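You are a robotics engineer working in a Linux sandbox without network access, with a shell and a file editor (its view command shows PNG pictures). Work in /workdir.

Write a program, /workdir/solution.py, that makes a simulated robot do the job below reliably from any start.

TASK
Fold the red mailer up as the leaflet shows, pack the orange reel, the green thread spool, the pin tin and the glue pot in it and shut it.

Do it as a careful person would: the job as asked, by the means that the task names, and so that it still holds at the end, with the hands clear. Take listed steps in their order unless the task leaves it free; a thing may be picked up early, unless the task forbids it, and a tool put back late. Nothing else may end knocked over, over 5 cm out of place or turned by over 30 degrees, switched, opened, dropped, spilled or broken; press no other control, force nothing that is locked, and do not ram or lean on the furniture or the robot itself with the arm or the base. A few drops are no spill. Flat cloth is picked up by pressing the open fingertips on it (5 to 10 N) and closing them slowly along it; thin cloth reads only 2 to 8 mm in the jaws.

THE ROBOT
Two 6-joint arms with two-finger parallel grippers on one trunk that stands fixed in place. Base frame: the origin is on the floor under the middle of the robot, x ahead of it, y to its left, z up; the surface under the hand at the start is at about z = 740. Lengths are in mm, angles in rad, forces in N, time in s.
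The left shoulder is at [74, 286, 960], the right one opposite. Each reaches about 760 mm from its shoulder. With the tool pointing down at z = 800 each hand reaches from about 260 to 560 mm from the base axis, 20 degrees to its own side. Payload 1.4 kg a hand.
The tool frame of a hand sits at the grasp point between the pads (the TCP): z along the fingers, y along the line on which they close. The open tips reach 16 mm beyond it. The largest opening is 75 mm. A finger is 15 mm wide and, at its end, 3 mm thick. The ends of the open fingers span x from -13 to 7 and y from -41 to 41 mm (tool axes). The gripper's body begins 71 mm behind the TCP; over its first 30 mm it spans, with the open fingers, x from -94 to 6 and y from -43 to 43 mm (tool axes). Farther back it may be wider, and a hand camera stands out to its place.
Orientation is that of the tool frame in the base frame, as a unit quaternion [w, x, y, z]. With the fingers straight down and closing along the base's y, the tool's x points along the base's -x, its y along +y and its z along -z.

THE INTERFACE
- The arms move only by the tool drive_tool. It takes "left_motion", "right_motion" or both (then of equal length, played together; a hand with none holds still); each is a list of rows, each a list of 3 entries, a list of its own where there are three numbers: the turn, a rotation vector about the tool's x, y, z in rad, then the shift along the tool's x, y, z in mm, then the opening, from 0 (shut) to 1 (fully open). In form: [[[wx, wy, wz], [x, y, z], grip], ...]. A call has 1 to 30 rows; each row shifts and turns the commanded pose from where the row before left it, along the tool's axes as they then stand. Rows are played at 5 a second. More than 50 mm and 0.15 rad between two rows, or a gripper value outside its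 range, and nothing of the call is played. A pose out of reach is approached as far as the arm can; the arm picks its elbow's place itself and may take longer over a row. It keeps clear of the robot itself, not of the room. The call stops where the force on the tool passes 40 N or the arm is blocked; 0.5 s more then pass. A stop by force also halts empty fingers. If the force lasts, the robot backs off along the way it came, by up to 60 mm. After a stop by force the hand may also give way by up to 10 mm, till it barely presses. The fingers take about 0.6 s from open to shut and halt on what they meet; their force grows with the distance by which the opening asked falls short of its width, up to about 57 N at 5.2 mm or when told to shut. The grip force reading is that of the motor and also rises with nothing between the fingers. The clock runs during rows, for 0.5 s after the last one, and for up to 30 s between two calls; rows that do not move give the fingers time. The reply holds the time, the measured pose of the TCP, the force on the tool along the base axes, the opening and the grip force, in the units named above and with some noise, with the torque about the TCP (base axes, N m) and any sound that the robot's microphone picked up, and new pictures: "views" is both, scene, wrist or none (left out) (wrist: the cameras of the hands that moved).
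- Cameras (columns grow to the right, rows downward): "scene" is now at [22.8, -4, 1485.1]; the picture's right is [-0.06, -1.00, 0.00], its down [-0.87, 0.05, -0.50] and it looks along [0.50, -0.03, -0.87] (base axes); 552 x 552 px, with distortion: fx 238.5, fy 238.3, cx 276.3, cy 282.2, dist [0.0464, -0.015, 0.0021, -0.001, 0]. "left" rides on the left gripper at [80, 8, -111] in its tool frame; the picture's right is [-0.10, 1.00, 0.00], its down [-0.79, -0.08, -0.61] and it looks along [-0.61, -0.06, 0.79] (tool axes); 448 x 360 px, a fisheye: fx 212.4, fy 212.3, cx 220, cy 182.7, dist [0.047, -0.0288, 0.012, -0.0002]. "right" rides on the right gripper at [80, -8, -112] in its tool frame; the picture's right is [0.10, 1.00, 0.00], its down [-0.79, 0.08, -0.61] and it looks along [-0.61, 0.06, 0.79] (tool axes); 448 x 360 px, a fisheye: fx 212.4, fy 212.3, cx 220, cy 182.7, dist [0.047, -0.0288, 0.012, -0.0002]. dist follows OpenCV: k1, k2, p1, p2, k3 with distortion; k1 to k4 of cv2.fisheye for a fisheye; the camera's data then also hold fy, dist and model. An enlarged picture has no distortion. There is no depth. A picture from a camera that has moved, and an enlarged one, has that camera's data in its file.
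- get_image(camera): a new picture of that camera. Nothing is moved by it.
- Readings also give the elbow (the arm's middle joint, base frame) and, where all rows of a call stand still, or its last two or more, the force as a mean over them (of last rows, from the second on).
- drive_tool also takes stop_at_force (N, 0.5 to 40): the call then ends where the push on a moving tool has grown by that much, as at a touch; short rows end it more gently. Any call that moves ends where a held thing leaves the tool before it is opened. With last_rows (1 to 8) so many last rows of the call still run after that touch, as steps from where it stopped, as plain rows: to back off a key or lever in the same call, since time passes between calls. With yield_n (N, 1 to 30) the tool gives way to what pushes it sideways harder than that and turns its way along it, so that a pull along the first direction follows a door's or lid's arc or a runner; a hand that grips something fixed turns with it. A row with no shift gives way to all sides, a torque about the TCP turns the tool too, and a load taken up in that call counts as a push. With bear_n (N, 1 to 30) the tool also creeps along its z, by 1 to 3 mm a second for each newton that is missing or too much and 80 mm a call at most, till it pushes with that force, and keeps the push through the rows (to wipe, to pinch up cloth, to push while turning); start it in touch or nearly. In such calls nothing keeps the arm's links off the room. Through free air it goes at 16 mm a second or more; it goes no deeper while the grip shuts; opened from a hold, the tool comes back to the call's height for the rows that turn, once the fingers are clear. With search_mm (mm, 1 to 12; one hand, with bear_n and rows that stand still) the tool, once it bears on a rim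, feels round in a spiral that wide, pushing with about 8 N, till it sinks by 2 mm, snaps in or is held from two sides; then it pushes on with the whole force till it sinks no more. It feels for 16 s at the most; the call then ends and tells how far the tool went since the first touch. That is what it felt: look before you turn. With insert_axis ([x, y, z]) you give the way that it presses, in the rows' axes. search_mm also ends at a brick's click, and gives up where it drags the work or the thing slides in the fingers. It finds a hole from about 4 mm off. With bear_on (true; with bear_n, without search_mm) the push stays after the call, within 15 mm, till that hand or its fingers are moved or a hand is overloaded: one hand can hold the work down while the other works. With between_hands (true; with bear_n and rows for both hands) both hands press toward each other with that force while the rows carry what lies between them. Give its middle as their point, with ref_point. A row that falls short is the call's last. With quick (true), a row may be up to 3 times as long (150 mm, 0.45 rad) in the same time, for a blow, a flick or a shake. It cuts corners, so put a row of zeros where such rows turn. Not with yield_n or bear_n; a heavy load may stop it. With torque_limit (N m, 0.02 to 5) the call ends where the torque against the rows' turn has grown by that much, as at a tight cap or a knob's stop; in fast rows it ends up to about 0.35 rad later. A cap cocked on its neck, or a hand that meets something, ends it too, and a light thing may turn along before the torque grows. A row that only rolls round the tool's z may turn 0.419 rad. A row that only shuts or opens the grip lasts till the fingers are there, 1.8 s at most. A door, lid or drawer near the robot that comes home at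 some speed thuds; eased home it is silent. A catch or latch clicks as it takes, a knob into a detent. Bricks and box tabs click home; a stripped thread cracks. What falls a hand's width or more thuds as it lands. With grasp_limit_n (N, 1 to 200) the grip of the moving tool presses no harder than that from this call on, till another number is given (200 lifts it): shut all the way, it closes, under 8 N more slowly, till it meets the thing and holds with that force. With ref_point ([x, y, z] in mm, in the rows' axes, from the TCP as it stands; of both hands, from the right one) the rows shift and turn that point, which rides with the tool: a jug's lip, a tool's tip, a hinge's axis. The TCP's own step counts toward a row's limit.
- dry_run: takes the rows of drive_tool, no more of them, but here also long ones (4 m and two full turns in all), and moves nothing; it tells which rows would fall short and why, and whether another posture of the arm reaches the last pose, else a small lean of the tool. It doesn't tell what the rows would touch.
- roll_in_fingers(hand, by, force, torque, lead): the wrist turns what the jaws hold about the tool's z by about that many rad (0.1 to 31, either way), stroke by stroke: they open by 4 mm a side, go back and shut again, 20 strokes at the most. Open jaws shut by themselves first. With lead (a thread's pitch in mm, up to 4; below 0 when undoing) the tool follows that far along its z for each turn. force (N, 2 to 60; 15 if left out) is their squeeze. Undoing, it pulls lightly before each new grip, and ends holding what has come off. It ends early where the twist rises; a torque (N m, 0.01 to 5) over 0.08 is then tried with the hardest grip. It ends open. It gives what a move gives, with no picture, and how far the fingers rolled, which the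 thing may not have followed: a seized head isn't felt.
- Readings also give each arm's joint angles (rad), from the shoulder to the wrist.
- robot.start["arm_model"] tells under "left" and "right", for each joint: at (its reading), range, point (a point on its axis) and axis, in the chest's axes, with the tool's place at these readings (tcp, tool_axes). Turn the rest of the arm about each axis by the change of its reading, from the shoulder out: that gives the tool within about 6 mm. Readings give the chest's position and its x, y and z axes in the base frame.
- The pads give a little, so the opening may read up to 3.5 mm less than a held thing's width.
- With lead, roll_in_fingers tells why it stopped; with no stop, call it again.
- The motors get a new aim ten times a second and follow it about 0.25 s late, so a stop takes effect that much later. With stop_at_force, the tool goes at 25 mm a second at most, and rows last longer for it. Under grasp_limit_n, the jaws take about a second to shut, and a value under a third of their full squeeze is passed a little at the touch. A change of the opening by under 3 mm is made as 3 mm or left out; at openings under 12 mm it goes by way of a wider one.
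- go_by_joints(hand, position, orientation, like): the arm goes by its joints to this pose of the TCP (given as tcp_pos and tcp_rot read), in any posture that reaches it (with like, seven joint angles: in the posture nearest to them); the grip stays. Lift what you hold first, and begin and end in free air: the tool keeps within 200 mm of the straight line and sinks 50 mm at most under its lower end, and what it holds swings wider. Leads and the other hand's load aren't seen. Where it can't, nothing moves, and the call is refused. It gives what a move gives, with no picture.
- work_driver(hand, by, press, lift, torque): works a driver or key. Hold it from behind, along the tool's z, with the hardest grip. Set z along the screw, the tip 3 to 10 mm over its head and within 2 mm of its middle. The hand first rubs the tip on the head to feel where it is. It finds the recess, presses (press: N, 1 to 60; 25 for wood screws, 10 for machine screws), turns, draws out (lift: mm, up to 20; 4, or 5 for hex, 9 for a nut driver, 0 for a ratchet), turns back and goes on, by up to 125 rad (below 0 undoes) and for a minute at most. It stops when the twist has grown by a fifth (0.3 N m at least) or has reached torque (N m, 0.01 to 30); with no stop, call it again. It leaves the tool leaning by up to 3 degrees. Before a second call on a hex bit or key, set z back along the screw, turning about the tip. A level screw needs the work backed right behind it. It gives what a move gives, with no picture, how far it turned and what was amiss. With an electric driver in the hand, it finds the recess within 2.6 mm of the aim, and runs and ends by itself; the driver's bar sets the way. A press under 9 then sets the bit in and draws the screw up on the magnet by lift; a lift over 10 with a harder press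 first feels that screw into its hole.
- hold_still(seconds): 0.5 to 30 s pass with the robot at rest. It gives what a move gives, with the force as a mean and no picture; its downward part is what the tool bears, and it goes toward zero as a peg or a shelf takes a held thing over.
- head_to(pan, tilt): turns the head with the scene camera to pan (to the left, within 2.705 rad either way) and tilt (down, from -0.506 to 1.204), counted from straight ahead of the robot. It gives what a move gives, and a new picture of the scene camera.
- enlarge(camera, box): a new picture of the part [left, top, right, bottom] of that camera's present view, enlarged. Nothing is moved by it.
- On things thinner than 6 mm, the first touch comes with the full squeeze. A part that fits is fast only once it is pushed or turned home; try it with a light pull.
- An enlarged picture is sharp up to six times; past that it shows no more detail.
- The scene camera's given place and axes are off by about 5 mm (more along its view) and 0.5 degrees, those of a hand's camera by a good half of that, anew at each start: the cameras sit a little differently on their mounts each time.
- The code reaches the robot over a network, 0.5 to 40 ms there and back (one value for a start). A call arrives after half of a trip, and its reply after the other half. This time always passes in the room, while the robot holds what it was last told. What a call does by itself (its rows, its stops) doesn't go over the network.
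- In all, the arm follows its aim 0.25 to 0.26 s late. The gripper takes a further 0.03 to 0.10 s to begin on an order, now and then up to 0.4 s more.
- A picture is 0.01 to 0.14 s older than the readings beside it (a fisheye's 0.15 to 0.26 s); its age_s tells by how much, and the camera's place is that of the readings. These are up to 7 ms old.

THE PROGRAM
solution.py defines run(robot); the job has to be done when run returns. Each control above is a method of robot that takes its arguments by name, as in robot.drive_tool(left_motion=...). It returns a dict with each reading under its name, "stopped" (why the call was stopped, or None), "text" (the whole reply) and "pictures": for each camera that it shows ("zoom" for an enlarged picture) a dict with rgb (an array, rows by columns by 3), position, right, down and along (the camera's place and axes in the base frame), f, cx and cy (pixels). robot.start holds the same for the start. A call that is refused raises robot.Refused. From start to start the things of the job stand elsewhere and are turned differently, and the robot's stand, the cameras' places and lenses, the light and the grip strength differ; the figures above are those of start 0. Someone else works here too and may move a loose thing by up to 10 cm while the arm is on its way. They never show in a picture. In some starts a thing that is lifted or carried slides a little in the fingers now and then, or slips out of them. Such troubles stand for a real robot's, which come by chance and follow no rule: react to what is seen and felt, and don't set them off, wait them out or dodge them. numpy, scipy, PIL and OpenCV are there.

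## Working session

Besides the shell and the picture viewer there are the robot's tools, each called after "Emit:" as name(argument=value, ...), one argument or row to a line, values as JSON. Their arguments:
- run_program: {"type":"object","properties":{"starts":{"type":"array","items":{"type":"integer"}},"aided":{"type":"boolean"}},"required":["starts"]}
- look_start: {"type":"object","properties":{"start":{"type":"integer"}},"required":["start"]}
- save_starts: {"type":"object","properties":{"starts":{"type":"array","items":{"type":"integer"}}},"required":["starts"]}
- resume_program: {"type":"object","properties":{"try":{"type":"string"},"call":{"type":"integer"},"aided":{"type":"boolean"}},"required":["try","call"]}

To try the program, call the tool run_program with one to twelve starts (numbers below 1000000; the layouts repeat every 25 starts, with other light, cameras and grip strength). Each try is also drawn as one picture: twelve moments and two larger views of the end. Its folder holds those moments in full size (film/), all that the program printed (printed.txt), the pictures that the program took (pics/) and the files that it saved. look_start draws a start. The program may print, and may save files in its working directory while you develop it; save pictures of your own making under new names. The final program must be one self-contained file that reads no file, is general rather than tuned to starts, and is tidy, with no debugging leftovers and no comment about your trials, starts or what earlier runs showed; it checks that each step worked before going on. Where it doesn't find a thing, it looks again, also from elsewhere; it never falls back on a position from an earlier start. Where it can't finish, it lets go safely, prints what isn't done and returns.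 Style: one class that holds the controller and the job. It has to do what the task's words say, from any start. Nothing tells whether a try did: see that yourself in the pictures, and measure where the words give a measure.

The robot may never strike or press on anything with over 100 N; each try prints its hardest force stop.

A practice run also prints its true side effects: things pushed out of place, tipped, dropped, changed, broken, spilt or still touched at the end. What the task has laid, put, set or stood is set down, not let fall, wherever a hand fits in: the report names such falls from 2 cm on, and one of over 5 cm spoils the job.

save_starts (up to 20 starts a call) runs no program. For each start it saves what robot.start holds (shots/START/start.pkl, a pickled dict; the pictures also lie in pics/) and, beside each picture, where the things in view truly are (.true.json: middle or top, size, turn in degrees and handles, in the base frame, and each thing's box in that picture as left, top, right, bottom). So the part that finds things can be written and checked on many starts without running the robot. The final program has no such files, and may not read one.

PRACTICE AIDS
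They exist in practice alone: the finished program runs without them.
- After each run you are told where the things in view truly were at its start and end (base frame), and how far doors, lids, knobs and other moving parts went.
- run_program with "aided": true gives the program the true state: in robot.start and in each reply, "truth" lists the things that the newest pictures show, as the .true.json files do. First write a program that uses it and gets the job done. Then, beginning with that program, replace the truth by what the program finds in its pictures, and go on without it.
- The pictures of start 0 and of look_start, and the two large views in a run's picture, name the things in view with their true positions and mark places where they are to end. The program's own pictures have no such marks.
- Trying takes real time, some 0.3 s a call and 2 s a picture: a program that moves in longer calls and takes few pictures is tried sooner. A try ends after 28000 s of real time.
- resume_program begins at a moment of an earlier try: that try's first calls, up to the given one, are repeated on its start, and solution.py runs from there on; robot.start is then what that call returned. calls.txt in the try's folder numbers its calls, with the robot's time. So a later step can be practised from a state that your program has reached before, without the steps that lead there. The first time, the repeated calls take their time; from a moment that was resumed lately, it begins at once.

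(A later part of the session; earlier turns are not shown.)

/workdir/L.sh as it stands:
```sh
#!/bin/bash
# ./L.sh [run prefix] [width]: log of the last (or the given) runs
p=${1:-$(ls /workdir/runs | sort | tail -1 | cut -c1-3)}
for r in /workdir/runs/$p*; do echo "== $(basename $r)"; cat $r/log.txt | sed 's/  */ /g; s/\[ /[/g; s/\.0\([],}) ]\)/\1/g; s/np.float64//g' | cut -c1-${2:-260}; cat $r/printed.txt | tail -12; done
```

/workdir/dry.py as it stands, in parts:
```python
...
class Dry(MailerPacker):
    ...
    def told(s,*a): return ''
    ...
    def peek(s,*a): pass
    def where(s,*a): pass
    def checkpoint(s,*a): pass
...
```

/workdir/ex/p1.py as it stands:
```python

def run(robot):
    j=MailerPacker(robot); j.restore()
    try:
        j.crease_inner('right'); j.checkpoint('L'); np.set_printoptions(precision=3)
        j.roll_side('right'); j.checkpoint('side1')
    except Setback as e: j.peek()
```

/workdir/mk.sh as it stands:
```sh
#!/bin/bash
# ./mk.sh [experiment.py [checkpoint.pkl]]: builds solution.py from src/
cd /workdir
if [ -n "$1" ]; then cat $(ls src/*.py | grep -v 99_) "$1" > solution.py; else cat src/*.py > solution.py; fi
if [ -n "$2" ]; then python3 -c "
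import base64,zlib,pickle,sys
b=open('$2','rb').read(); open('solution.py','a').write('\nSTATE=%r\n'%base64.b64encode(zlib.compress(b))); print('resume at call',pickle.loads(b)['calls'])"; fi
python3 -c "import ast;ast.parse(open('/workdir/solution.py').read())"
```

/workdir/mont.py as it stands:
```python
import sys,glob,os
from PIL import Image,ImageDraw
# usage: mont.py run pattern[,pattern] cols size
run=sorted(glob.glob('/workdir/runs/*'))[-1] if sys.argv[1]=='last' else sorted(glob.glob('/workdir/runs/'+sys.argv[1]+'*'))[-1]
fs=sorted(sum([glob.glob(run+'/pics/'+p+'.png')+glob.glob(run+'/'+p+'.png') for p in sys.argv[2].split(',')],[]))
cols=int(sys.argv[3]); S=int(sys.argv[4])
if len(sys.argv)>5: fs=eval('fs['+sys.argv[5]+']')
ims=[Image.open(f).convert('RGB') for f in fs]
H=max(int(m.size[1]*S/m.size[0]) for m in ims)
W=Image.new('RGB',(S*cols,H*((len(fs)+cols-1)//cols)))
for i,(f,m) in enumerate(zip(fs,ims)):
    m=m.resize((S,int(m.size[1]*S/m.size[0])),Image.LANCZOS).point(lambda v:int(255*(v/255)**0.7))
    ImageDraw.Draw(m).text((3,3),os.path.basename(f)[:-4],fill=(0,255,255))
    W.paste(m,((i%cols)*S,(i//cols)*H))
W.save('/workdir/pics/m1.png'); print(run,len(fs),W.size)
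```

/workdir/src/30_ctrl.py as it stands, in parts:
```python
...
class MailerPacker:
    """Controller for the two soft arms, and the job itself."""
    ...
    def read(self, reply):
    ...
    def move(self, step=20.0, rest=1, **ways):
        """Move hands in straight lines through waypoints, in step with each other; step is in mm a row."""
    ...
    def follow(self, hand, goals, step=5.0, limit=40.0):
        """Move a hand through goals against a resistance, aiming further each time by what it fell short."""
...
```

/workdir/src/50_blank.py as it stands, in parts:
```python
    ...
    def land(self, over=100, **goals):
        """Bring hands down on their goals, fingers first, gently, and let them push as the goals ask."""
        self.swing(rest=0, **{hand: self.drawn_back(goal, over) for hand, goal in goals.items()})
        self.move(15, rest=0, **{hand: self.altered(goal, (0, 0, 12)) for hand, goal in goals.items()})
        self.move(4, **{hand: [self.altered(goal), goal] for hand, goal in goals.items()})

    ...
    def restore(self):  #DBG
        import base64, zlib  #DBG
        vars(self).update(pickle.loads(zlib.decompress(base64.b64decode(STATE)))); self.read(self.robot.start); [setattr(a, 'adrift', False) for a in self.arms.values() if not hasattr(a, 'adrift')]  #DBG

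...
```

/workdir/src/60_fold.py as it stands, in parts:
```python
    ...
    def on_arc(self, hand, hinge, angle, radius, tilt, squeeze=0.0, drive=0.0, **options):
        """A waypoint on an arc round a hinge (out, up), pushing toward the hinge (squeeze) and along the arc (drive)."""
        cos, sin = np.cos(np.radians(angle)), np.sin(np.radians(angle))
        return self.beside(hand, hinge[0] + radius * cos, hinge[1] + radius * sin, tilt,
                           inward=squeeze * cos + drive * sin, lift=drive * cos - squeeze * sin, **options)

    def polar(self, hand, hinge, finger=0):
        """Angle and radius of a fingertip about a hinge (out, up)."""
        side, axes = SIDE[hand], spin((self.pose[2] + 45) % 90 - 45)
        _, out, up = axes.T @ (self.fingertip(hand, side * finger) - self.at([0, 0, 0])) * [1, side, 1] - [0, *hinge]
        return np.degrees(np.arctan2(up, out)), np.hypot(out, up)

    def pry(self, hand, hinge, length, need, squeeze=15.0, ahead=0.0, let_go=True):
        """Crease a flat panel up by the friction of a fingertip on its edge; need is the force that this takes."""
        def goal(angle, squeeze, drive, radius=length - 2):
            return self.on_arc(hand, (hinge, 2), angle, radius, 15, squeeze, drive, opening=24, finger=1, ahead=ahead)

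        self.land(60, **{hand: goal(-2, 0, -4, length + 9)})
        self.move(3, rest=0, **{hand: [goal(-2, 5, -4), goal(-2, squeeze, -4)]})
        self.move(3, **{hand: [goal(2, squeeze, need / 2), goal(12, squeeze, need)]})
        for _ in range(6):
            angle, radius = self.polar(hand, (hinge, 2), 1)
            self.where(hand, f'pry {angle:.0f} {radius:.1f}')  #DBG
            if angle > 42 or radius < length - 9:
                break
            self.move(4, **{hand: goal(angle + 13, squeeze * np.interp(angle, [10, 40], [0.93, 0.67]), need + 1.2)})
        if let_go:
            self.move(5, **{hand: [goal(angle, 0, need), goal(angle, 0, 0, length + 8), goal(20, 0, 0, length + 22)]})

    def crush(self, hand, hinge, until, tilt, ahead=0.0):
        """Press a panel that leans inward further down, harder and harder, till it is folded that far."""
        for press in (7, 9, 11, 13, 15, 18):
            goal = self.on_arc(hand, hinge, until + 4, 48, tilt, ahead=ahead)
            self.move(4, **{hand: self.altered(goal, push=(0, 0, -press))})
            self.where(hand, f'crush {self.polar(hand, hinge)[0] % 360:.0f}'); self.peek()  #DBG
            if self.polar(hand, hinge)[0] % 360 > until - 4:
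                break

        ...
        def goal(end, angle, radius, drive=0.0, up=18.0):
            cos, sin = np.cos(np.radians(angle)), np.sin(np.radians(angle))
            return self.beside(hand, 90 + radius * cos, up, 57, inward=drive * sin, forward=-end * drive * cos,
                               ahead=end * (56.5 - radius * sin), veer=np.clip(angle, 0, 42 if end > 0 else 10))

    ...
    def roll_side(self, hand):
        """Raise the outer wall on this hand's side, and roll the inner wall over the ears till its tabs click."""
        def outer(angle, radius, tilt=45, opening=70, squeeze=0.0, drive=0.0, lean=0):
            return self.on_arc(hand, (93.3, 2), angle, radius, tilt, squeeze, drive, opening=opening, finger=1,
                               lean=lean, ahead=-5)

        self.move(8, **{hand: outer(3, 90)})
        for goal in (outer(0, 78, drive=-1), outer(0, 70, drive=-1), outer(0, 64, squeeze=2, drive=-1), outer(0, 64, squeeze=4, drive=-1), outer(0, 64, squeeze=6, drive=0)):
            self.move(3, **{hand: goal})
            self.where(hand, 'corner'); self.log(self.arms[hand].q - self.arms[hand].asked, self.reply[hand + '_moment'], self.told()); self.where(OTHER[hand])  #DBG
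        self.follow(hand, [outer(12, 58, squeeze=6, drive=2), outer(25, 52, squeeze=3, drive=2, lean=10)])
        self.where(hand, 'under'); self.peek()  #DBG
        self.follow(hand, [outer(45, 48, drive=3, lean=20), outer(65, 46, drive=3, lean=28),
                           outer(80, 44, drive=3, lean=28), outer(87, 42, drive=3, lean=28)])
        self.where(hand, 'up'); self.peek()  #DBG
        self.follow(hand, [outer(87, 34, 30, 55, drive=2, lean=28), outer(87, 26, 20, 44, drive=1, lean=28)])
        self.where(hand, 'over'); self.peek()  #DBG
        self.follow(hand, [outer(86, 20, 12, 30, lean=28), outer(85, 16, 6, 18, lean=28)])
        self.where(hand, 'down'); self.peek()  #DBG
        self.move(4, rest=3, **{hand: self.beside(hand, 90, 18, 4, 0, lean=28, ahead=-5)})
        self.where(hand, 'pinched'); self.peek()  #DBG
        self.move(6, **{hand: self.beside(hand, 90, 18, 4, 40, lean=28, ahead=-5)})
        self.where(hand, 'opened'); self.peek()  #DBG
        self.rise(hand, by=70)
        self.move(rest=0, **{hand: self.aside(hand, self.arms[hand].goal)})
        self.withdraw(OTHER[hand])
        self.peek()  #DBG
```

```bash
cd /workdir && ./L.sh 034 200; ./L.sh 036 200 | head -60; cat runs/034*/calls.txt | tail -30
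```

```text
== 034_start24
#242 hold l [-44.6 0.3 0.4] e [-2.6 -9.7 -2.6] F [-1. -2.6 25.2] w 0 dq [1 -128 -66 -136 119 -7]
#243 survey [408.8 0.3 -90. ] {} 171 0.94 | true [408, 1] -90 t0 lefre=81 lebe=73 frw=82 bw=74 rfre=82 rbe=77
#248 pry 17 55 r [211.5 -0.4 18.4] e [-2.3 -0.4 4.8] F [11.6 -0.1 -1.4] w 25.0
#249 pry 37 54.7 r [202.9 -0.7 34.7] e [-4.4 -0.7 4.3] F [9.7 0.7 -0.2] w 24.6
#250 pry 55 55.7 r [191.2 -0.9 47.4] e [-4.1 -0.9 2.7] F [7. 0.5 0.9] w 24.3
#251 follow [-6.5 -1.2 6.3] lead [0. 0. 0.] | true [409, 1] -90 t0 riw=70 lefre=81 lebe=73 frw=82 rwt=11 bw=74 rfre=82 rbe=77
#252 follow [-6.8 -1.4 6.9] lead [3.2 0.6 -3.1] | true [409, 1] -90 t0 riw=89 lefre=81 lebe=73 frw=82 rfre=82 bw=74 rbe=77 rwt=7
#253 follow [3.4 -2.1 -5.9] lead [6.6 1.3 -6.6] | true [409, 1] -90 t0 riw=96 lefre=81 rfre=82 lebe=73 rbe=77 frw=82 row=2 rwt=8 bw=74
#254 follow [4.4 -2.9 -4.9] lead [4.9 2.4 -3.6] | true [409, 1] -90 t0 riw=112 rfre=82 lefre=81 rbe=77 row=4 lebe=73 rwt=9 frw=82 bw=74
#255 follow [6.1 -3.1 -5.6] lead [2.7 3.8 -1.2] | true [409, 1] -90 t0 riw=134 rfre=82 rbe=77 row=3 lefre=81 lebe=73 rwt=9 frw=82 bw=74
#256 follow [3.6 -1. -2.7] lead [-0.3 5.3 1.6] | true [409, 1] -90 t0 rfre=82 riw=148 rbe=77 lefre=81 lebe=73 rwt=8 frw=82 bw=74
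#257 follow [3.5 -0.7 -2.2] lead [-2.1 5.9 3. ] | true [409, 1] -90 t0 rfre=82 rbe=77 riw=155 lefre=81 lebe=73 rwt=14 frw=82 bw=74
#258 follow [0.8 0.8 -0.3] lead [-3.9 6.2 4.1] | true [409, 1] -90 t0 rfre=82 rbe=77 riw=154 lefre=81 lebe=73 rwt=22 frw=82 bw=74
#258 crushed r [112.8 0.8 12.3] e [4.7 -5.4 -4.3] F [4.1 -5.5 6.1] w 69.4
#259 | true [409, 1] -90 t0 rfre=82 rbe=77 riw=154 lefre=81 lebe=73 rwt=22 frw=82 bw=74
#261 | true [409, 1] -90 t0 riw=85 rwt=8 lefre=81 lebe=73 frw=82 bw=74 rfre=82 rbe=77
#262 !! stopped in row 15 (right hand): the force on the tool passed its limit at 40 N (the readings are from after the stop); the commanded pose is now the measured one
#263 | true [409, 1] -90 t0 riw=85 rwt=8 rfre=82 lefre=81 rbe=77 lebe=73 frw=82 bw=74
== 036_start24
#242 hold l [-44.3 0. 0.3] e [-2.3 -10. -2.7] F [-1.8 -3.2 27.9] w 0 dq [1 -128 -66 -136 117 -7]
#243 survey [408.8 0.3 -90. ] {} 171 0.94 | true [408, 1] -90 t0 
#246 0 landed r [224.3 -1.1 0.7] e [-1.7 -1.1 1. ] F [1.6 2.7 9.1] w 24.0
#247 !! stopped in row 11 (right hand): the force on the tool passed its limit at 40 N (the readings are from after the stop); the commanded pose is now the measured one
#247 0 STOP clock: 479.5 | left_tcp_pos: [408.5, 45, 754.6] | left_tcp_rot: [0.278, 0.074, 0.957, -0.042] | left_contact_force: [-1.4, 1, 5.7] | left_moment: [-0.12, -0.08, 0.03] | left_opening: 0 | l
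#256 survey [408.8 1.1 -89.9] {} 198 0.89 | true [408, 1] -90 t0 
#261 hold l [-41.7 2.5 2. ] e [0.3 -7.5 -1. ] F [-2.6 -1.4 25.1] w 0.0
#262 survey [409.5 0.2 -90. ] {} 169 0.93 | true [408, 1] -90 t0 
#265 1 landed r [226.5 -0.2 0.3] e [0.6 -0.2 0.7] F [2.9 0.5 9.3] w 24.3
#266 1 squeezed r [213.6 -0. 1.1] e [-1.4 -0. 1. ] F [11.4 -0.2 10.6] w 25.0
#270 2 landed r [224.9 -0.8 0.8] e [-1. -0.8 1.1] F [1.8 -3. 7.9] w 24.2
#271 !! stopped in row 11 (right hand): the force on the tool passed its limit at 40 N (the readings are from after the stop); the commanded pose is now the measured one
#271 2 STOP clock: 523.3 | left_tcp_pos: [410.3, 43.9, 754.7] | left_tcp_rot: [0.283, 0.073, 0.955, -0.048] | left_contact_force: [-0.4, 0.7, 5] | left_moment: [-0.14, -0.04, 0.02] | left_opening: 0 |
#280 survey [409.8 1.2 -90.1] {} 199 0.89 | true [408, 1] -90 t0 
#285 hold l [-43.2 2.9 1.6] e [-1.2 -7.1 -1.4] F [-1. -1.5 24.8] w 0.0
#286 survey [409.7 0.9 -90.1] {} 170 0.92 | true [408, 1] -90 t0 
#289 3 landed r [227.3 -0.9 0.6] e [1.4 -0.9 0.9] F [2.2 2.8 9.6] w 24.3
#290 3 squeezed r [213.9 -0.2 0.9] e [-1.1 -0.2 0.9] F [11.7 -3.5 6.7] w 25.1
#294 4 landed r [227.7 -0.7 0.5] e [1.8 -0.7 0.9] F [3.1 -0.3 8.8] w 24.3
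#295 4 squeezed r [214.4 0.7 1.2] e [-0.6 0.7 1.2] F [8.8 -6.1 5.9] w 25.1
#299 5 landed r [225.1 -1.8 0.6] e [-0.8 -1.8 1. ] F [1.3 -0.4 8.5] w 24.3
#300 5 squeezed r [214.1 -1.2 0.9] e [-0.8 -1.2 0.8] F [10.4 -7.6 6.2] w 25.1
#304 6 landed r [226.5 -0.4 0.3] e [0.6 -0.4 0.7] F [3.1 0.5 9.4] w 24.3
#305 6 squeezed r [214.4 -0.2 0.6] e [-0.6 -0.2 0.6] F [11. -4.4 6.9] w 25.1
#309 7 landed r [223.2 -2.8 1.1] e [0.2 -2.8 1.4] F [1.1 1.4 6. ] w 24.3
#310 7 squeezed r [214.5 -3.4 1.6] e [-0.4 -3.4 1.6] F [12.5 2.5 7.3] w 25.1
#314 8 landed r [222.1 -1.4 0.6] e [-0.9 -1.4 0.9] F [1.5 0.7 6. ] w 24.3
#315 8 squeezed r [214.8 -1.8 1. ] e [-0.2 -1.8 0.9] F [11.6 -0.9 7. ] w 25.3
#319 9 landed r [221.1 -2.2 1.4] e [-1.9 -2.2 1.6] F [1.2 1. 5.6] w 24.3
#320 9 squeezed r [215.1 -2.5 1. ] e [0.1 -2.5 1. ] F [12.4 0.5 7.6] w 25.1
234 451.3 s drive_tool
235 453.8 s drive_tool
236 457.4 s drive_tool
237 457.4 s enlarge
238 460.6 s drive_tool
239 462.9 s drive_tool
240 465.0 s drive_tool
241 469.1 s drive_tool
242 470.3 s drive_tool
243 470.3 s enlarge
244 473.4 s drive_tool
245 474.9 s drive_tool
246 476.8 s drive_tool
247 479.3 s drive_tool
248 481.6 s drive_tool
249 483.4 s drive_tool
250 485.1 s drive_tool
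251 486.8 s drive_tool
252 488.5 s drive_tool
253 490.2 s drive_tool
254 491.8 s drive_tool
255 493.1 s drive_tool
256 494.4 s drive_tool
257 495.5 s drive_tool
258 496.6 s drive_tool
259 496.6 s enlarge
260 500.8 s drive_tool
261 500.8 s enlarge
262 504.5 s drive_tool
263 504.5 s enlarge
```

View /workdir/runs/034_start24/film.png

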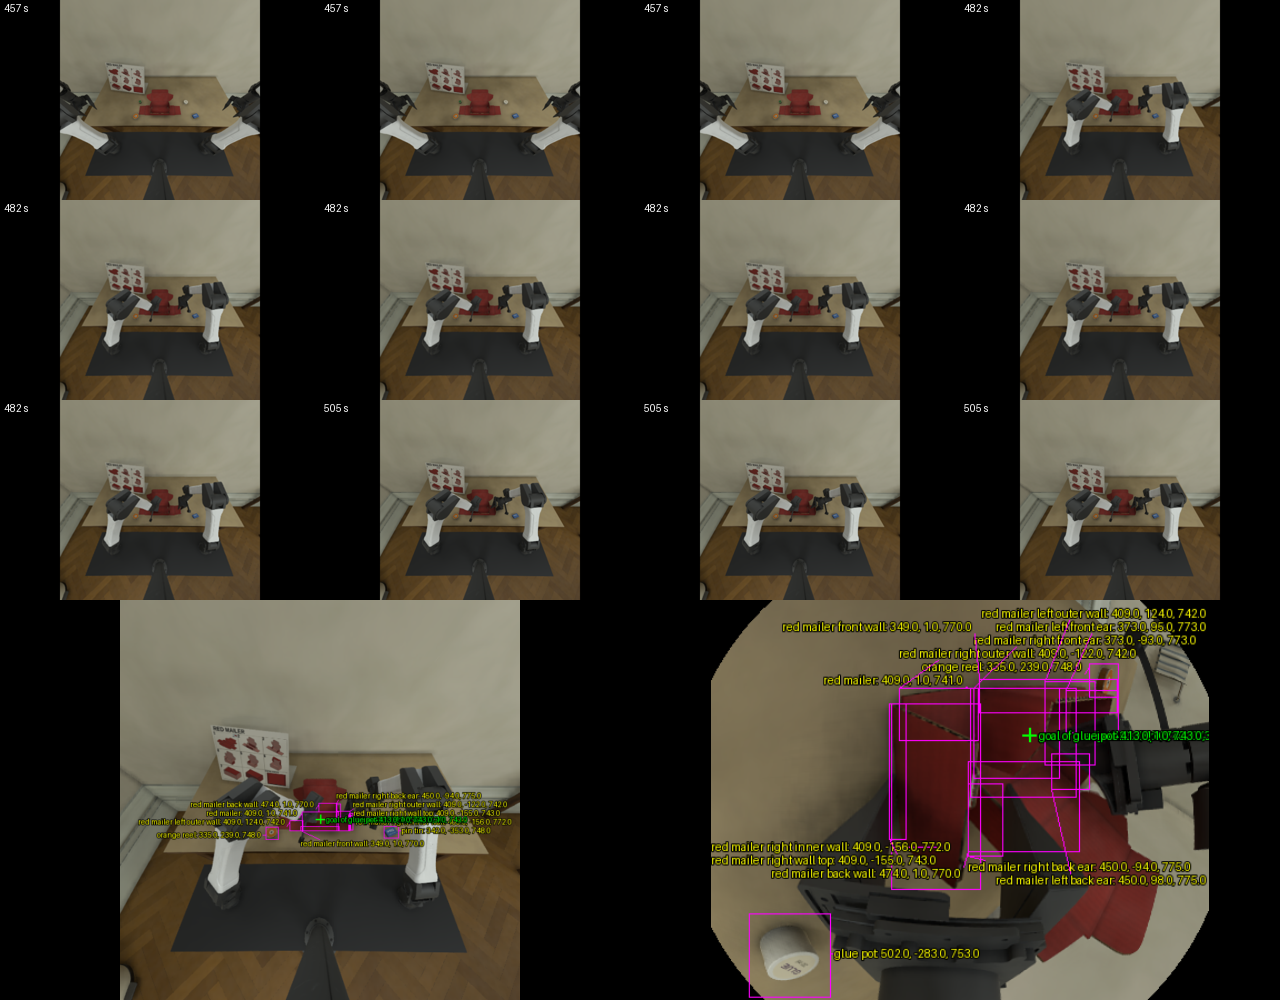

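```bash
cd /workdir && python3 - <<'E'
import re
s=open('src/60_fold.py').read()
s=s.replace("""        self.land(60, **{hand: goal(-2, 0, -4, length + 9)})
        self.move(3, rest=0, **{hand: [goal(-2, 5, -4), goal(-2, squeeze, -4)]})
""","""        self.land(60, **{hand: goal(-2, 0, -1.5, length + 7)})
        self.move(1.2, rest=0, **{hand: goal(-2, 4, -1.5)})
        self.move(3, rest=0, **{hand: goal(-2, squeeze, -2)})
""")
a=s.index("        for goal in (outer(0, 78, drive=-1)"); b=s.index("        self.follow(hand, [outer(12, 58")
s=s[:a]+"""        self.move(3, **{hand: outer(0, 75, drive=-0.5)})
        self.where(hand, 'landed')  #DBG
        self.move(1.2, **{hand: outer(0, 64, squeeze=3, drive=-0.5)})
        self.where(hand, 'corner'); self.peek()  #DBG
        self.move(2, **{hand: outer(0, 64, squeeze=6)})
        self.where(hand, 'corner'); self.peek()  #DBG
"""+s[b:]
open('src/60_fold.py','w').write(s)
E
sed -i 's/; np.set_printoptions(precision=3)//' ex/p1.py; ./mk.sh ex/p1.py runs/030_start24/ck_ears.pkl
```

```text
resume at call 237
```

Emit:
resume_program(
  try="030_start24",
  call=237,
  aided=true,
)

```text
start 24: the program ran to its end; ended at 517 s after 37 calls; force stops 1, the hardest at 40 N; side effects: kit box is still touched; kit box right inner is still touched; picture: runs/037_start24/film.png
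truly, at the start (base frame, mm): red mailer middle [441.0, -41.0, 741.0], turned -75.0 degrees; orange reel middle [335.0, 239.0, 748.0], turned -17.0 degrees; red mailer inside top [445.0, -40.0, 743.0], turned -75.0 degrees; green thread spool middle [521.0, 208.0, 753.0], turned -32.0 degrees; pin tin middle [342.0, -353.0, 748.0], turned -68.0 degrees; glue pot middle [505.0, -315.0, 753.0], turned -179.0 degrees; red mailer left inner wall middle [391.0, 140.0, 741.0], turned to 0.0 degrees (shut 90.0, open 0.0); leaflet middle [750.0, 379.0, 873.0], turned -99.0 degrees; red mailer right front ear middle [390.0, -174.0, 741.0], turned to -0.0 degrees (shut 90.0, open 0.0); red mailer left wall top middle [400.0, 109.0, 741.0], turned to 0.0 degrees (shut 90.0, open 0.0); red mailer right inner wall middle [491.0, -223.0, 741.0], turned to 0.0 degrees (shut 90.0, open 0.0)
truly, at the end (base frame, mm): red mailer middle [414.0, 12.0, 741.0], turned -89.0 degrees; orange reel middle [335.0, 239.0, 748.0], turned -17.0 degrees; red mailer inside top [418.0, 13.0, 743.0], turned -89.0 degrees; green thread spool middle [502.0, 219.0, 753.0], turned -61.0 degrees; pin tin middle [342.0, -353.0, 748.0], turned -68.0 degrees; glue pot middle [502.0, -283.0, 753.0], turned -178.0 degrees; red mailer right inner wall middle [417.0, -140.0, 781.0], turned to 85.4 degrees (shut 90.0, open 0.0); red mailer right wall top middle [417.0, -143.0, 751.0], turned to 7.7 degrees (shut 90.0, open 0.0); red mailer right outer wall middle [416.0, -110.0, 746.0], turned to 8.5 degrees (shut 90.0, open 0.0); red mailer right front ear middle [380.0, -82.0, 773.0], turned to 81.3 degrees (shut 90.0, open 0.0); red mailer left front ear middle [376.0, 106.0, 773.0], turned to 80.6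 degrees (shut 90.0, open 0.0); red mailer right back ear middle [457.0, -82.0, 775.0], turned to 76.9 degrees (shut 90.0, open 0.0); red mailer front wall middle [354.0, 11.0, 770.0], turned to 82.5 degrees (shut 90.0, open 0.0); red mailer left back ear middle [453.0, 111.0, 775.0], turned to 72.6 degrees (shut 90.0, open 0.0); red mailer back wall middle [478.0, 14.0, 770.0], turned to 74.0 degrees (shut 90.0, open 0.0); red mailer left outer wall middle [411.0, 135.0, 742.0], turned to 0.8 degrees (shut 90.0, open 0.0)
truly, parts that move: red mailer left inner wall turns from 90 (shut) to 0 (open) degrees: 0 at the start, 0 to 0 on the way, -0 at the end; red mailer right front ear turns from 90 (shut) to 0 (open) degrees: -0 at the start, -0 to 81.6 on the way, 81.3 at the end; red mailer left wall top turns from 90 (shut) to 0 (open) degrees: 0 at the start, 0 to 0.2 on the way, 0.2 at the end; red mailer right inner wall turns from 90 (shut) to 0 (open) degrees: 0 at the start, 0 to 154.7 on the way, 85.4 at the end; red mailer right wall top turns from 90 (shut) to 0 (open) degrees: 0.1 at the start, 0 to 21.8 on the way, 7.7 at the end; red mailer left front ear turns from 90 (shut) to 0 (open) degrees: 81.1 at the start, 80.6 to 81.1 on the way, 80.6 at the end; red mailer left outer wall turns from 90 (shut) to 0 (open) degrees: 0.3 at the start, 0.3 to 0.8 on the way, 0.8 at the end; red mailer left back ear turns from 90 (shut) to 0 (open) degrees: 72.6 at the start, 72.6 to 72.6 on the way, 72.6 at the end
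```

```bash
cd /workdir && ./L.sh "" 200; python3 mont.py last '*_zoom' 4 400
```

```text
== 037_start24
#242 hold l [-44.8 -0.6 -0.2] e [-2.8 -10.6 -3.2] F [-1.8 -3.3 27.8] w 0 dq [1 -128 -64 -136 117 -7]
#243 survey [409. 0.1 -89.9] {} 169 0.92 | true [409, 1] -90 t0 lefre=81 lebe=73 frw=82 bw=74 rfre=82
#249 pry 16 55.1 r [212. -0.9 17.3] e [-1.8 -0.9 3.6] F [11.1 -0. -3.3] w 25.0
#250 pry 35 54.7 r [203.6 -1.3 33.6] e [-4.3 -1.3 4.4] F [10. 0.3 -1. ] w 24.6
#251 pry 54 55.7 r [192. -0.8 46.8] e [-4.2 -0.8 3. ] F [6.4 0.2 1.6] w 24.3
#252 follow [-7.4 -1.7 6.2] lead [0. 0. 0.] | true [409, 1] -90 t0 riw=72 lefre=81 lebe=73 frw=82 rwt=11 bw=74 rfre=82 rbe=77
#253 follow [-5.3 -2.1 6.7] lead [3.7 0.8 -3.1] | true [409, 1] -90 t0 riw=88 lefre=81 lebe=73 frw=82 rfre=82 bw=74 rbe=77 rwt=7
#254 follow [2.6 -2.5 -3.6] lead [6.3 1.9 -6.4] | true [409, 1] -90 t0 riw=97 lefre=81 rfre=82 lebe=73 frw=82 rbe=77 row=3 rwt=8 bw=74
#255 follow [4.9 -2.6 -6.7] lead [5. 3.1 -4.6] | true [409, 1] -90 t0 riw=114 rfre=82 lefre=81 rbe=77 row=3 lebe=73 rwt=9 frw=82 bw=74
#256 follow [7.4 -1.9 -5.4] lead [2.6 4.4 -1.2] | true [409, 1] -90 t0 riw=133 rfre=82 rbe=77 row=4 lefre=81 rwt=9 lebe=73 frw=82 bw=74
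#257 follow [3. -0.9 -3.7] lead [-1.1 5.4 1.4] | true [409, 1] -90 t0 rfre=82 riw=150 rbe=77 lefre=81 lebe=73 rwt=8 frw=82 bw=74
#258 follow [2.4 -0.4 -1.4] lead [-2.6 5.9 3.3] | true [409, 1] -90 t0 rfre=82 rbe=77 riw=155 lefre=81 lebe=73 rwt=13 frw=82 bw=74
#259 follow [2. 0.3 -0.1] lead [-3.8 6.1 4. ] | true [409, 1] -90 t0 rfre=82 rbe=77 riw=154 lefre=81 lebe=73 rwt=22 frw=82 bw=74
#259 crushed r [114. 0.3 12.4] e [5.7 -5.7 -4.1] F [4.2 -6. 6.1] w 69.1 dq [-11 -33 25 24 -14 -11]
#260 | true [409, 1] -90 t0 rfre=82 rbe=77 riw=154 lefre=81 lebe=73 rwt=22 frw=82 bw=74
#261 == checkpoint L
#263 landed r [167.3 -6.5 3.1] e [-1. -1.5 1.1] F [2.9 2.3 4.4] w 69.0
#264 corner r [158.7 -8. 2.2] e [1.4 -3. 0.2] F [4.4 4.4 0.2] w 69.3
#265 | true [409, 1] -90 t0 riw=86 rwt=7 rfre=82 lefre=81 rbe=77 lebe=73 frw=82 bw=74
#266 corner r [157.4 -8.7 2.6] e [0.1 -3.7 0.6] F [8.6 6.4 -2.7] w 69.4
#267 | true [409, 1] -90 t0 riw=86 rwt=7 rfre=82 lefre=81 rbe=77 lebe=73 frw=82 bw=74
#268 follow [6.5 -2.8 -4.1] lead [0. 0. 0.] | true [409, 1] -90 t0 riw=86 rwt=7 row=7 rfre=82 lefre=81 rbe=77 lebe=73 frw=82 bw=74
#269 follow [15.5 -3.5 -7.2] lead [-3.2 1.4 2. ] | true [409, 1] -90 t0 riw=86 rwt=7 row=12 rfre=82 lefre=81 rbe=77 lebe=73 frw=82 bw=74
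#269 under r [156. -8.5 16.8] e [18.8 -4.8 -9.2] F [11. 5. -3.] w 69.8 dq [-40 31 2 70 97 -43]
#270 | true [409, 1] -90 t0 riw=86 rwt=7 row=12 rfre=82 lefre=81 rbe=77 lebe=73 frw=82 bw=74
#271 follow [25.9 -3.6 -8. ] lead [0. 0. 0.] | true [409, 1] -90 t0 riw=86 rwt=7 row=21 rfre=82 lefre=81 lebe=73 rbe=77 frw=82 bw=74
#272 follow [41.7 -3.4 -23.8] lead [-12.9 1.8 4. ] | true [409, 1] -90 t0 riw=86 rwt=8 row=12 rfre=82 lefre=81 rbe=77 lebe=73 frw=82 bw=74
#273 !! stopped in row 5 (left hand): the force on the tool passed its limit at 40 N (the readings are from after the stop); the commanded pose is now the measured one
#274 | true [414, 12] -89 t0 riw=85 rwt=8 row=8 rfre=81 lefre=81 rbe=77 frw=82 lebe=73 bw=74
/workdir/runs/037_start24 7 (1600, 800)
```

View /workdir/pics/m1.png

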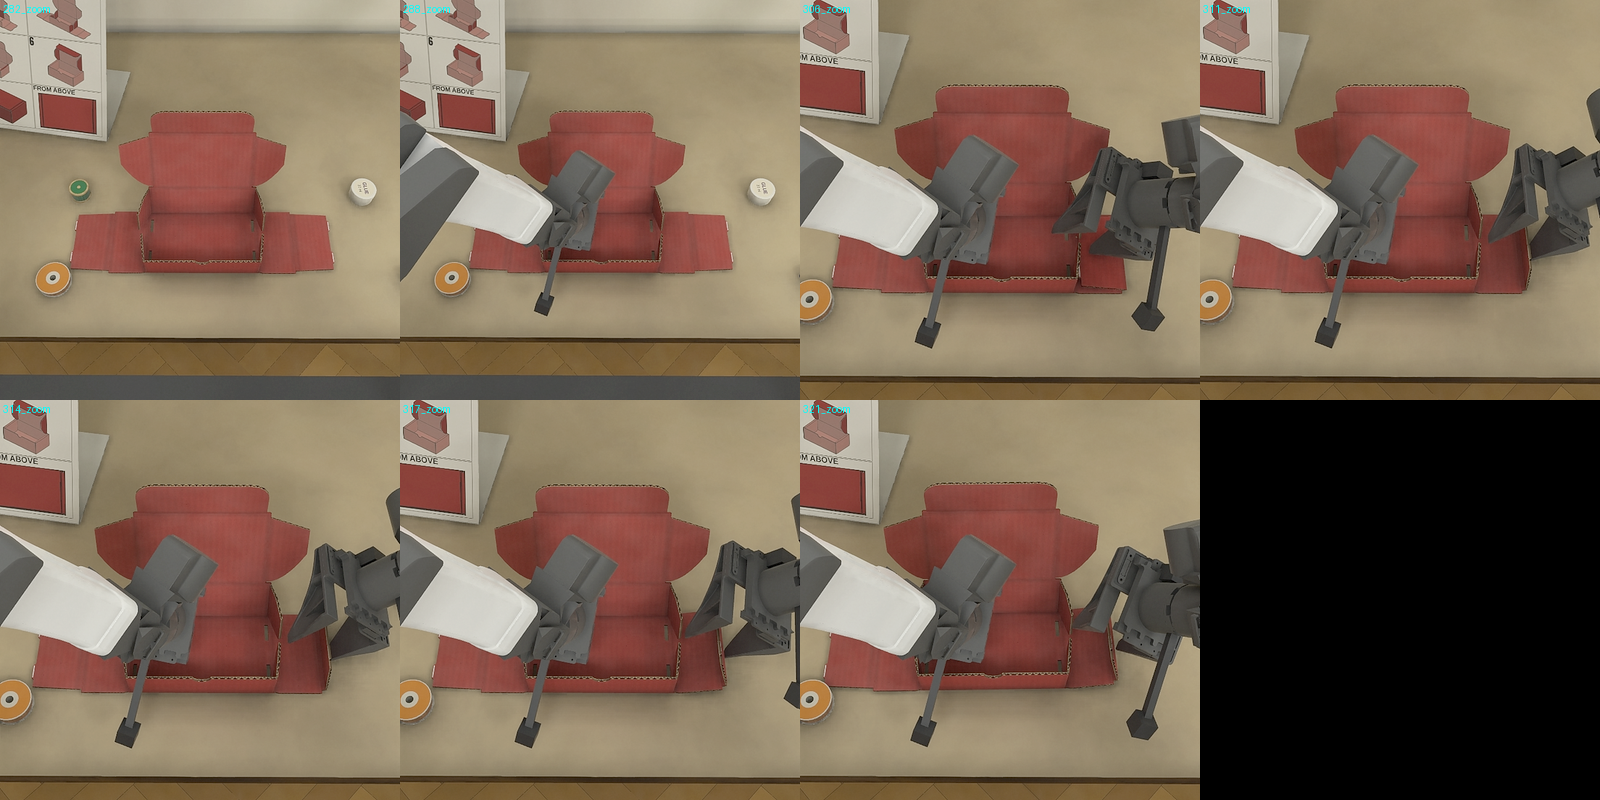

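```bash
cd /workdir && python3 - <<'E'
s=open('src/60_fold.py').read()
a=s.index("    def pry("); b=s.index("    def crush(")
s=s[:a]+'''    def pry(self, hand, hinge, length, need, squeeze=15.0, ahead=0.0, let_go=True, tilt=15, opening=24, over=60):
        """Crease a flat panel up by the friction of a fingertip on its edge; need is the force that this takes."""
        def goal(angle, squeeze, drive, radius=length - 2):
            return self.on_arc(hand, (hinge, 2), angle, radius, tilt, squeeze, drive, opening=opening, finger=1,
                               ahead=ahead)

        if over:
            self.land(over, **{hand: goal(-2, 0, -1.5, length + 7)})
        else:
            self.move(8, rest=0, **{hand: goal(6, 0, 0, length + 22)})
            self.move(3, **{hand: goal(-2, 0, -1, length + 7)})
        self.move(1.2, rest=0, **{hand: goal(-2, 4, -1.5)})
        self.move(3, rest=0, **{hand: goal(-2, squeeze, -2)})
        self.move(3, **{hand: [goal(2, squeeze, need / 2), goal(12, squeeze, need)]})
        for _ in range(6):
            angle, radius = self.polar(hand, (hinge, 2), 1)
            self.where(hand, f'pry {angle:.0f} {radius:.1f}' + self.told())  #DBG
            if angle > 42 or radius < length - 9:
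                break
            self.move(4, **{hand: goal(angle + 13, squeeze * np.interp(angle, [10, 40], [0.93, 0.67]), need + 1.2)})
        if let_go:
            self.move(5, **{hand: [goal(angle, 0, need), goal(angle, 0, 0, length + 8), goal(20, 0, 0, length + 22)]})

'''+s[b:]
a=s.index("        self.move(8, **{hand: outer(3, 90)})"); b=s.index("        self.follow(hand, [outer(45, 48")
s=s[:a]+'''        self.pry(hand, 93.3, 66.5, 2.5, 8, -5, tilt=45, opening=70, over=0)
        self.peek()  #DBG
        self.move(6, **{hand: [outer(4, 76), outer(6, 54)]})
        self.where(hand, 'under'); self.peek()  #DBG
        self.follow(hand, [outer(25, 52, drive=2, lean=10)])
'''+s[b:]
open('src/60_fold.py','w').write(s)
E
cat > ex/p1.py <<'E'

def run(robot):
    j=MailerPacker(robot); j.restore()
    try:
        j.roll_side('right'); j.checkpoint('side1')
    except Setback as e: j.peek()
E
./mk.sh ex/p1.py runs/037_start24/ck_L.pkl
```

```text
resume at call 261
```

Emit:
resume_program(
  try="037_start24",
  call=261,
  aided=true,
)

```text
start 24: the program ran to its end; ended at 533 s after 22 calls; force stops 0; side effects: kit box is still touched; kit box right side is still touched; kit box right inner is still touched; picture: runs/038_start24/film.png
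truly, at the start (base frame, mm): red mailer middle [441.0, -41.0, 741.0], turned -75.0 degrees; orange reel middle [335.0, 239.0, 748.0], turned -17.0 degrees; red mailer inside top [445.0, -40.0, 743.0], turned -75.0 degrees; green thread spool middle [521.0, 208.0, 753.0], turned -32.0 degrees; pin tin middle [342.0, -353.0, 748.0], turned -68.0 degrees; glue pot middle [505.0, -315.0, 753.0], turned -179.0 degrees; red mailer left inner wall middle [391.0, 140.0, 741.0], turned to 0.0 degrees (shut 90.0, open 0.0); leaflet middle [750.0, 379.0, 873.0], turned -99.0 degrees; red mailer right front ear middle [390.0, -174.0, 741.0], turned to -0.0 degrees (shut 90.0, open 0.0); red mailer left wall top middle [400.0, 109.0, 741.0], turned to 0.0 degrees (shut 90.0, open 0.0); red mailer right inner wall middle [491.0, -223.0, 741.0], turned to 0.0 degrees (shut 90.0, open 0.0)
truly, at the end (base frame, mm): red mailer middle [409.0, 1.0, 741.0], turned -90.0 degrees; orange reel middle [335.0, 239.0, 748.0], turned -17.0 degrees; red mailer inside top [413.0, 1.0, 743.0], turned -90.0 degrees; green thread spool middle [502.0, 219.0, 753.0], turned -61.0 degrees; pin tin middle [342.0, -353.0, 748.0], turned -68.0 degrees; glue pot middle [502.0, -283.0, 753.0], turned -178.0 degrees; red mailer right inner wall middle [409.0, -72.0, 784.0], turned to 117.4 degrees (shut 90.0, open 0.0); red mailer right wall top middle [409.0, -92.0, 804.0], turned to 23.2 degrees (shut 90.0, open 0.0); red mailer right outer wall middle [409.0, -93.0, 771.0], turned to 89.7 degrees (shut 90.0, open 0.0); red mailer right front ear middle [374.0, -89.0, 773.0], turned to 89.5 degrees (shut 90.0, open 0.0); red mailer left front ear middle [373.0, 94.0, 773.0], turned to 81.0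 degrees (shut 90.0, open 0.0); red mailer left back ear middle [451.0, 98.0, 775.0], turned to 72.6 degrees (shut 90.0, open 0.0); red mailer front wall middle [349.0, 1.0, 770.0], turned to 82.1 degrees (shut 90.0, open 0.0); red mailer back wall middle [474.0, 1.0, 770.0], turned to 74.0 degrees (shut 90.0, open 0.0); red mailer left outer wall middle [409.0, 124.0, 742.0], turned to 0.3 degrees (shut 90.0, open 0.0); red mailer left wall top middle [409.0, 157.0, 742.0], turned to 0.2 degrees (shut 90.0, open 0.0)
truly, parts that move: red mailer left inner wall turns from 90 (shut) to 0 (open) degrees: 0 at the start, 0 to 0 on the way, -0 at the end; red mailer right front ear turns from 90 (shut) to 0 (open) degrees: -0 at the start, -0 to 92.7 on the way, 89.5 at the end; red mailer left wall top turns from 90 (shut) to 0 (open) degrees: 0 at the start, 0 to 0.2 on the way, 0.2 at the end; red mailer right inner wall turns from 90 (shut) to 0 (open) degrees: 0 at the start, 0 to 154.7 on the way, 117.4 at the end; red mailer right wall top turns from 90 (shut) to 0 (open) degrees: 0.1 at the start, 0 to 23.2 on the way, 23.2 at the end; red mailer left front ear turns from 90 (shut) to 0 (open) degrees: 81.1 at the start, 81 to 81.1 on the way, 81 at the end; red mailer left outer wall turns from 90 (shut) to 0 (open) degrees: 0.3 at the start, 0.3 to 0.3 on the way, 0.3 at the end; red mailer left back ear turns from 90 (shut) to 0 (open) degrees: 72.6 at the start, 72.6 to 72.6 on the way, 72.6 at the end
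```

```bash
cd /workdir && ./L.sh "" 200; python3 mont.py last '*_zoom' 4 400 -8:
```

```text
== 038_start24
#266 pry 12 63.2| true [409, 1] -90 t0 riw=86 rwt=7 row=11 lefre=81 rbe=77 lebe=73 frw=82 bw=74 r [155.2 -4.7 14.8] e [-1.2 0.3 -0.6] F [9.5 -1.5 -5. ] w 69.8
#267 pry 26 63.7| true [409, 1] -90 t0 riw=86 rwt=7 row=25 lefre=81 rbe=77 lebe=73 frw=82 bw=74 r [150.6 -4.9 29.8] e [-1.3 0.1 0.9] F [8.4 -0.6 -1.6] w 69.4
#268 pry 42 64.0| true [409, 1] -90 t0 riw=86 rwt=7 row=41 lefre=81 lebe=73 rbe=77 frw=82 bw=74 r [140.7 -4.9 45. ] e [-2.8 0.1 2.5] F [6.2 -0.5 -1.6] w 69.3
#270 | true [409, 1] -90 t0 riw=86 rwt=7 lefre=81 row=18 lebe=73 frw=82 bw=74 rfre=82 rbe=77
#271 under r [146.9 -5.5 8.1] e [-0.1 -0.5 0.4] F [1.7 6.5 -3. ] w 69.1
#272 | true [409, 1] -90 t0 riw=86 rwt=7 row=17 rfre=82 rbe=77 lefre=81 lebe=73 frw=82 bw=74
#273 follow [-3.3 -3.1 2.7] lead [0. 0. 0.] | true [409, 1] -90 t0 riw=86 rwt=7 row=33 rfre=82 lefre=81 rbe=77 lebe=73 frw=82 bw=74
#274 follow [-2.1 -1.3 4.1] lead [0. 0. 0.] | true [409, 1] -90 t0 riw=86 rwt=7 row=51 rfre=82 lefre=81 rbe=77 lebe=73 frw=82 bw=74
#275 follow [-3.5 -1.4 1.1] lead [1.1 0.6 -2. ] | true [409, 1] -90 t0 riw=86 rwt=7 rfre=86 row=72 lefre=81 rbe=83 lebe=73 frw=82 bw=74
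#276 follow [-4. -0.5 1.8] lead [2.8 1.4 -2.6] | true [409, 1] -90 t0 rwt=7 riw=86 row=88 rfre=89 lefre=81 rbe=89 lebe=73 frw=82 bw=74
#277 follow [0.9 1.8 0.2] lead [4.8 1.6 -3.5] | true [409, 1] -90 t0 rwt=7 riw=86 row=90 rfre=90 lefre=81 rbe=90 lebe=73 frw=82 bw=74
#277 up r [96.4 -3.2 44.2] e [-3.9 0.2 3.7] F [5. -4.5 3.8] w 69.1
#278 | true [409, 1] -90 t0 rwt=7 riw=86 row=90 rfre=90 lefre=81 rbe=90 lebe=73 frw=82 bw=74
#279 follow [-0.8 4.7 5.2] lead [0. 0. 0.] | true [409, 1] -90 t0 rwt=7 riw=87 row=91 rfre=93 rbe=91 lefre=81 lebe=73 frw=82 bw=74
#280 follow [0.5 6.8 5. ] lead [0.4 -2.4 -2.6] | true [409, 1] -90 t0 riw=113 rwt=10 row=88 rfre=89 rbe=89 lefre=81 lebe=73 frw=82 bw=74
#280 over r [95.2 1.8 33. ] e [0.1 9.2 7.6] F [4.2 -5.6 3.3] w 45.3 dq [-12 -31 14 -19 11 4]
#281 | true [409, 1] -90 t0 riw=113 rwt=10 row=88 rfre=89 rbe=89 lefre=81 lebe=73 frw=82 bw=74
#282 !! stopped in row 5 (right hand): the held thing left the tool; the commanded pose is now the measured one
#283 | true [409, 1] -90 t0 riw=117 rwt=23 row=90 rfre=90 rbe=89 lefre=81 lebe=73 frw=82 bw=74
/workdir/runs/038_start24 5 (1600, 800)
```

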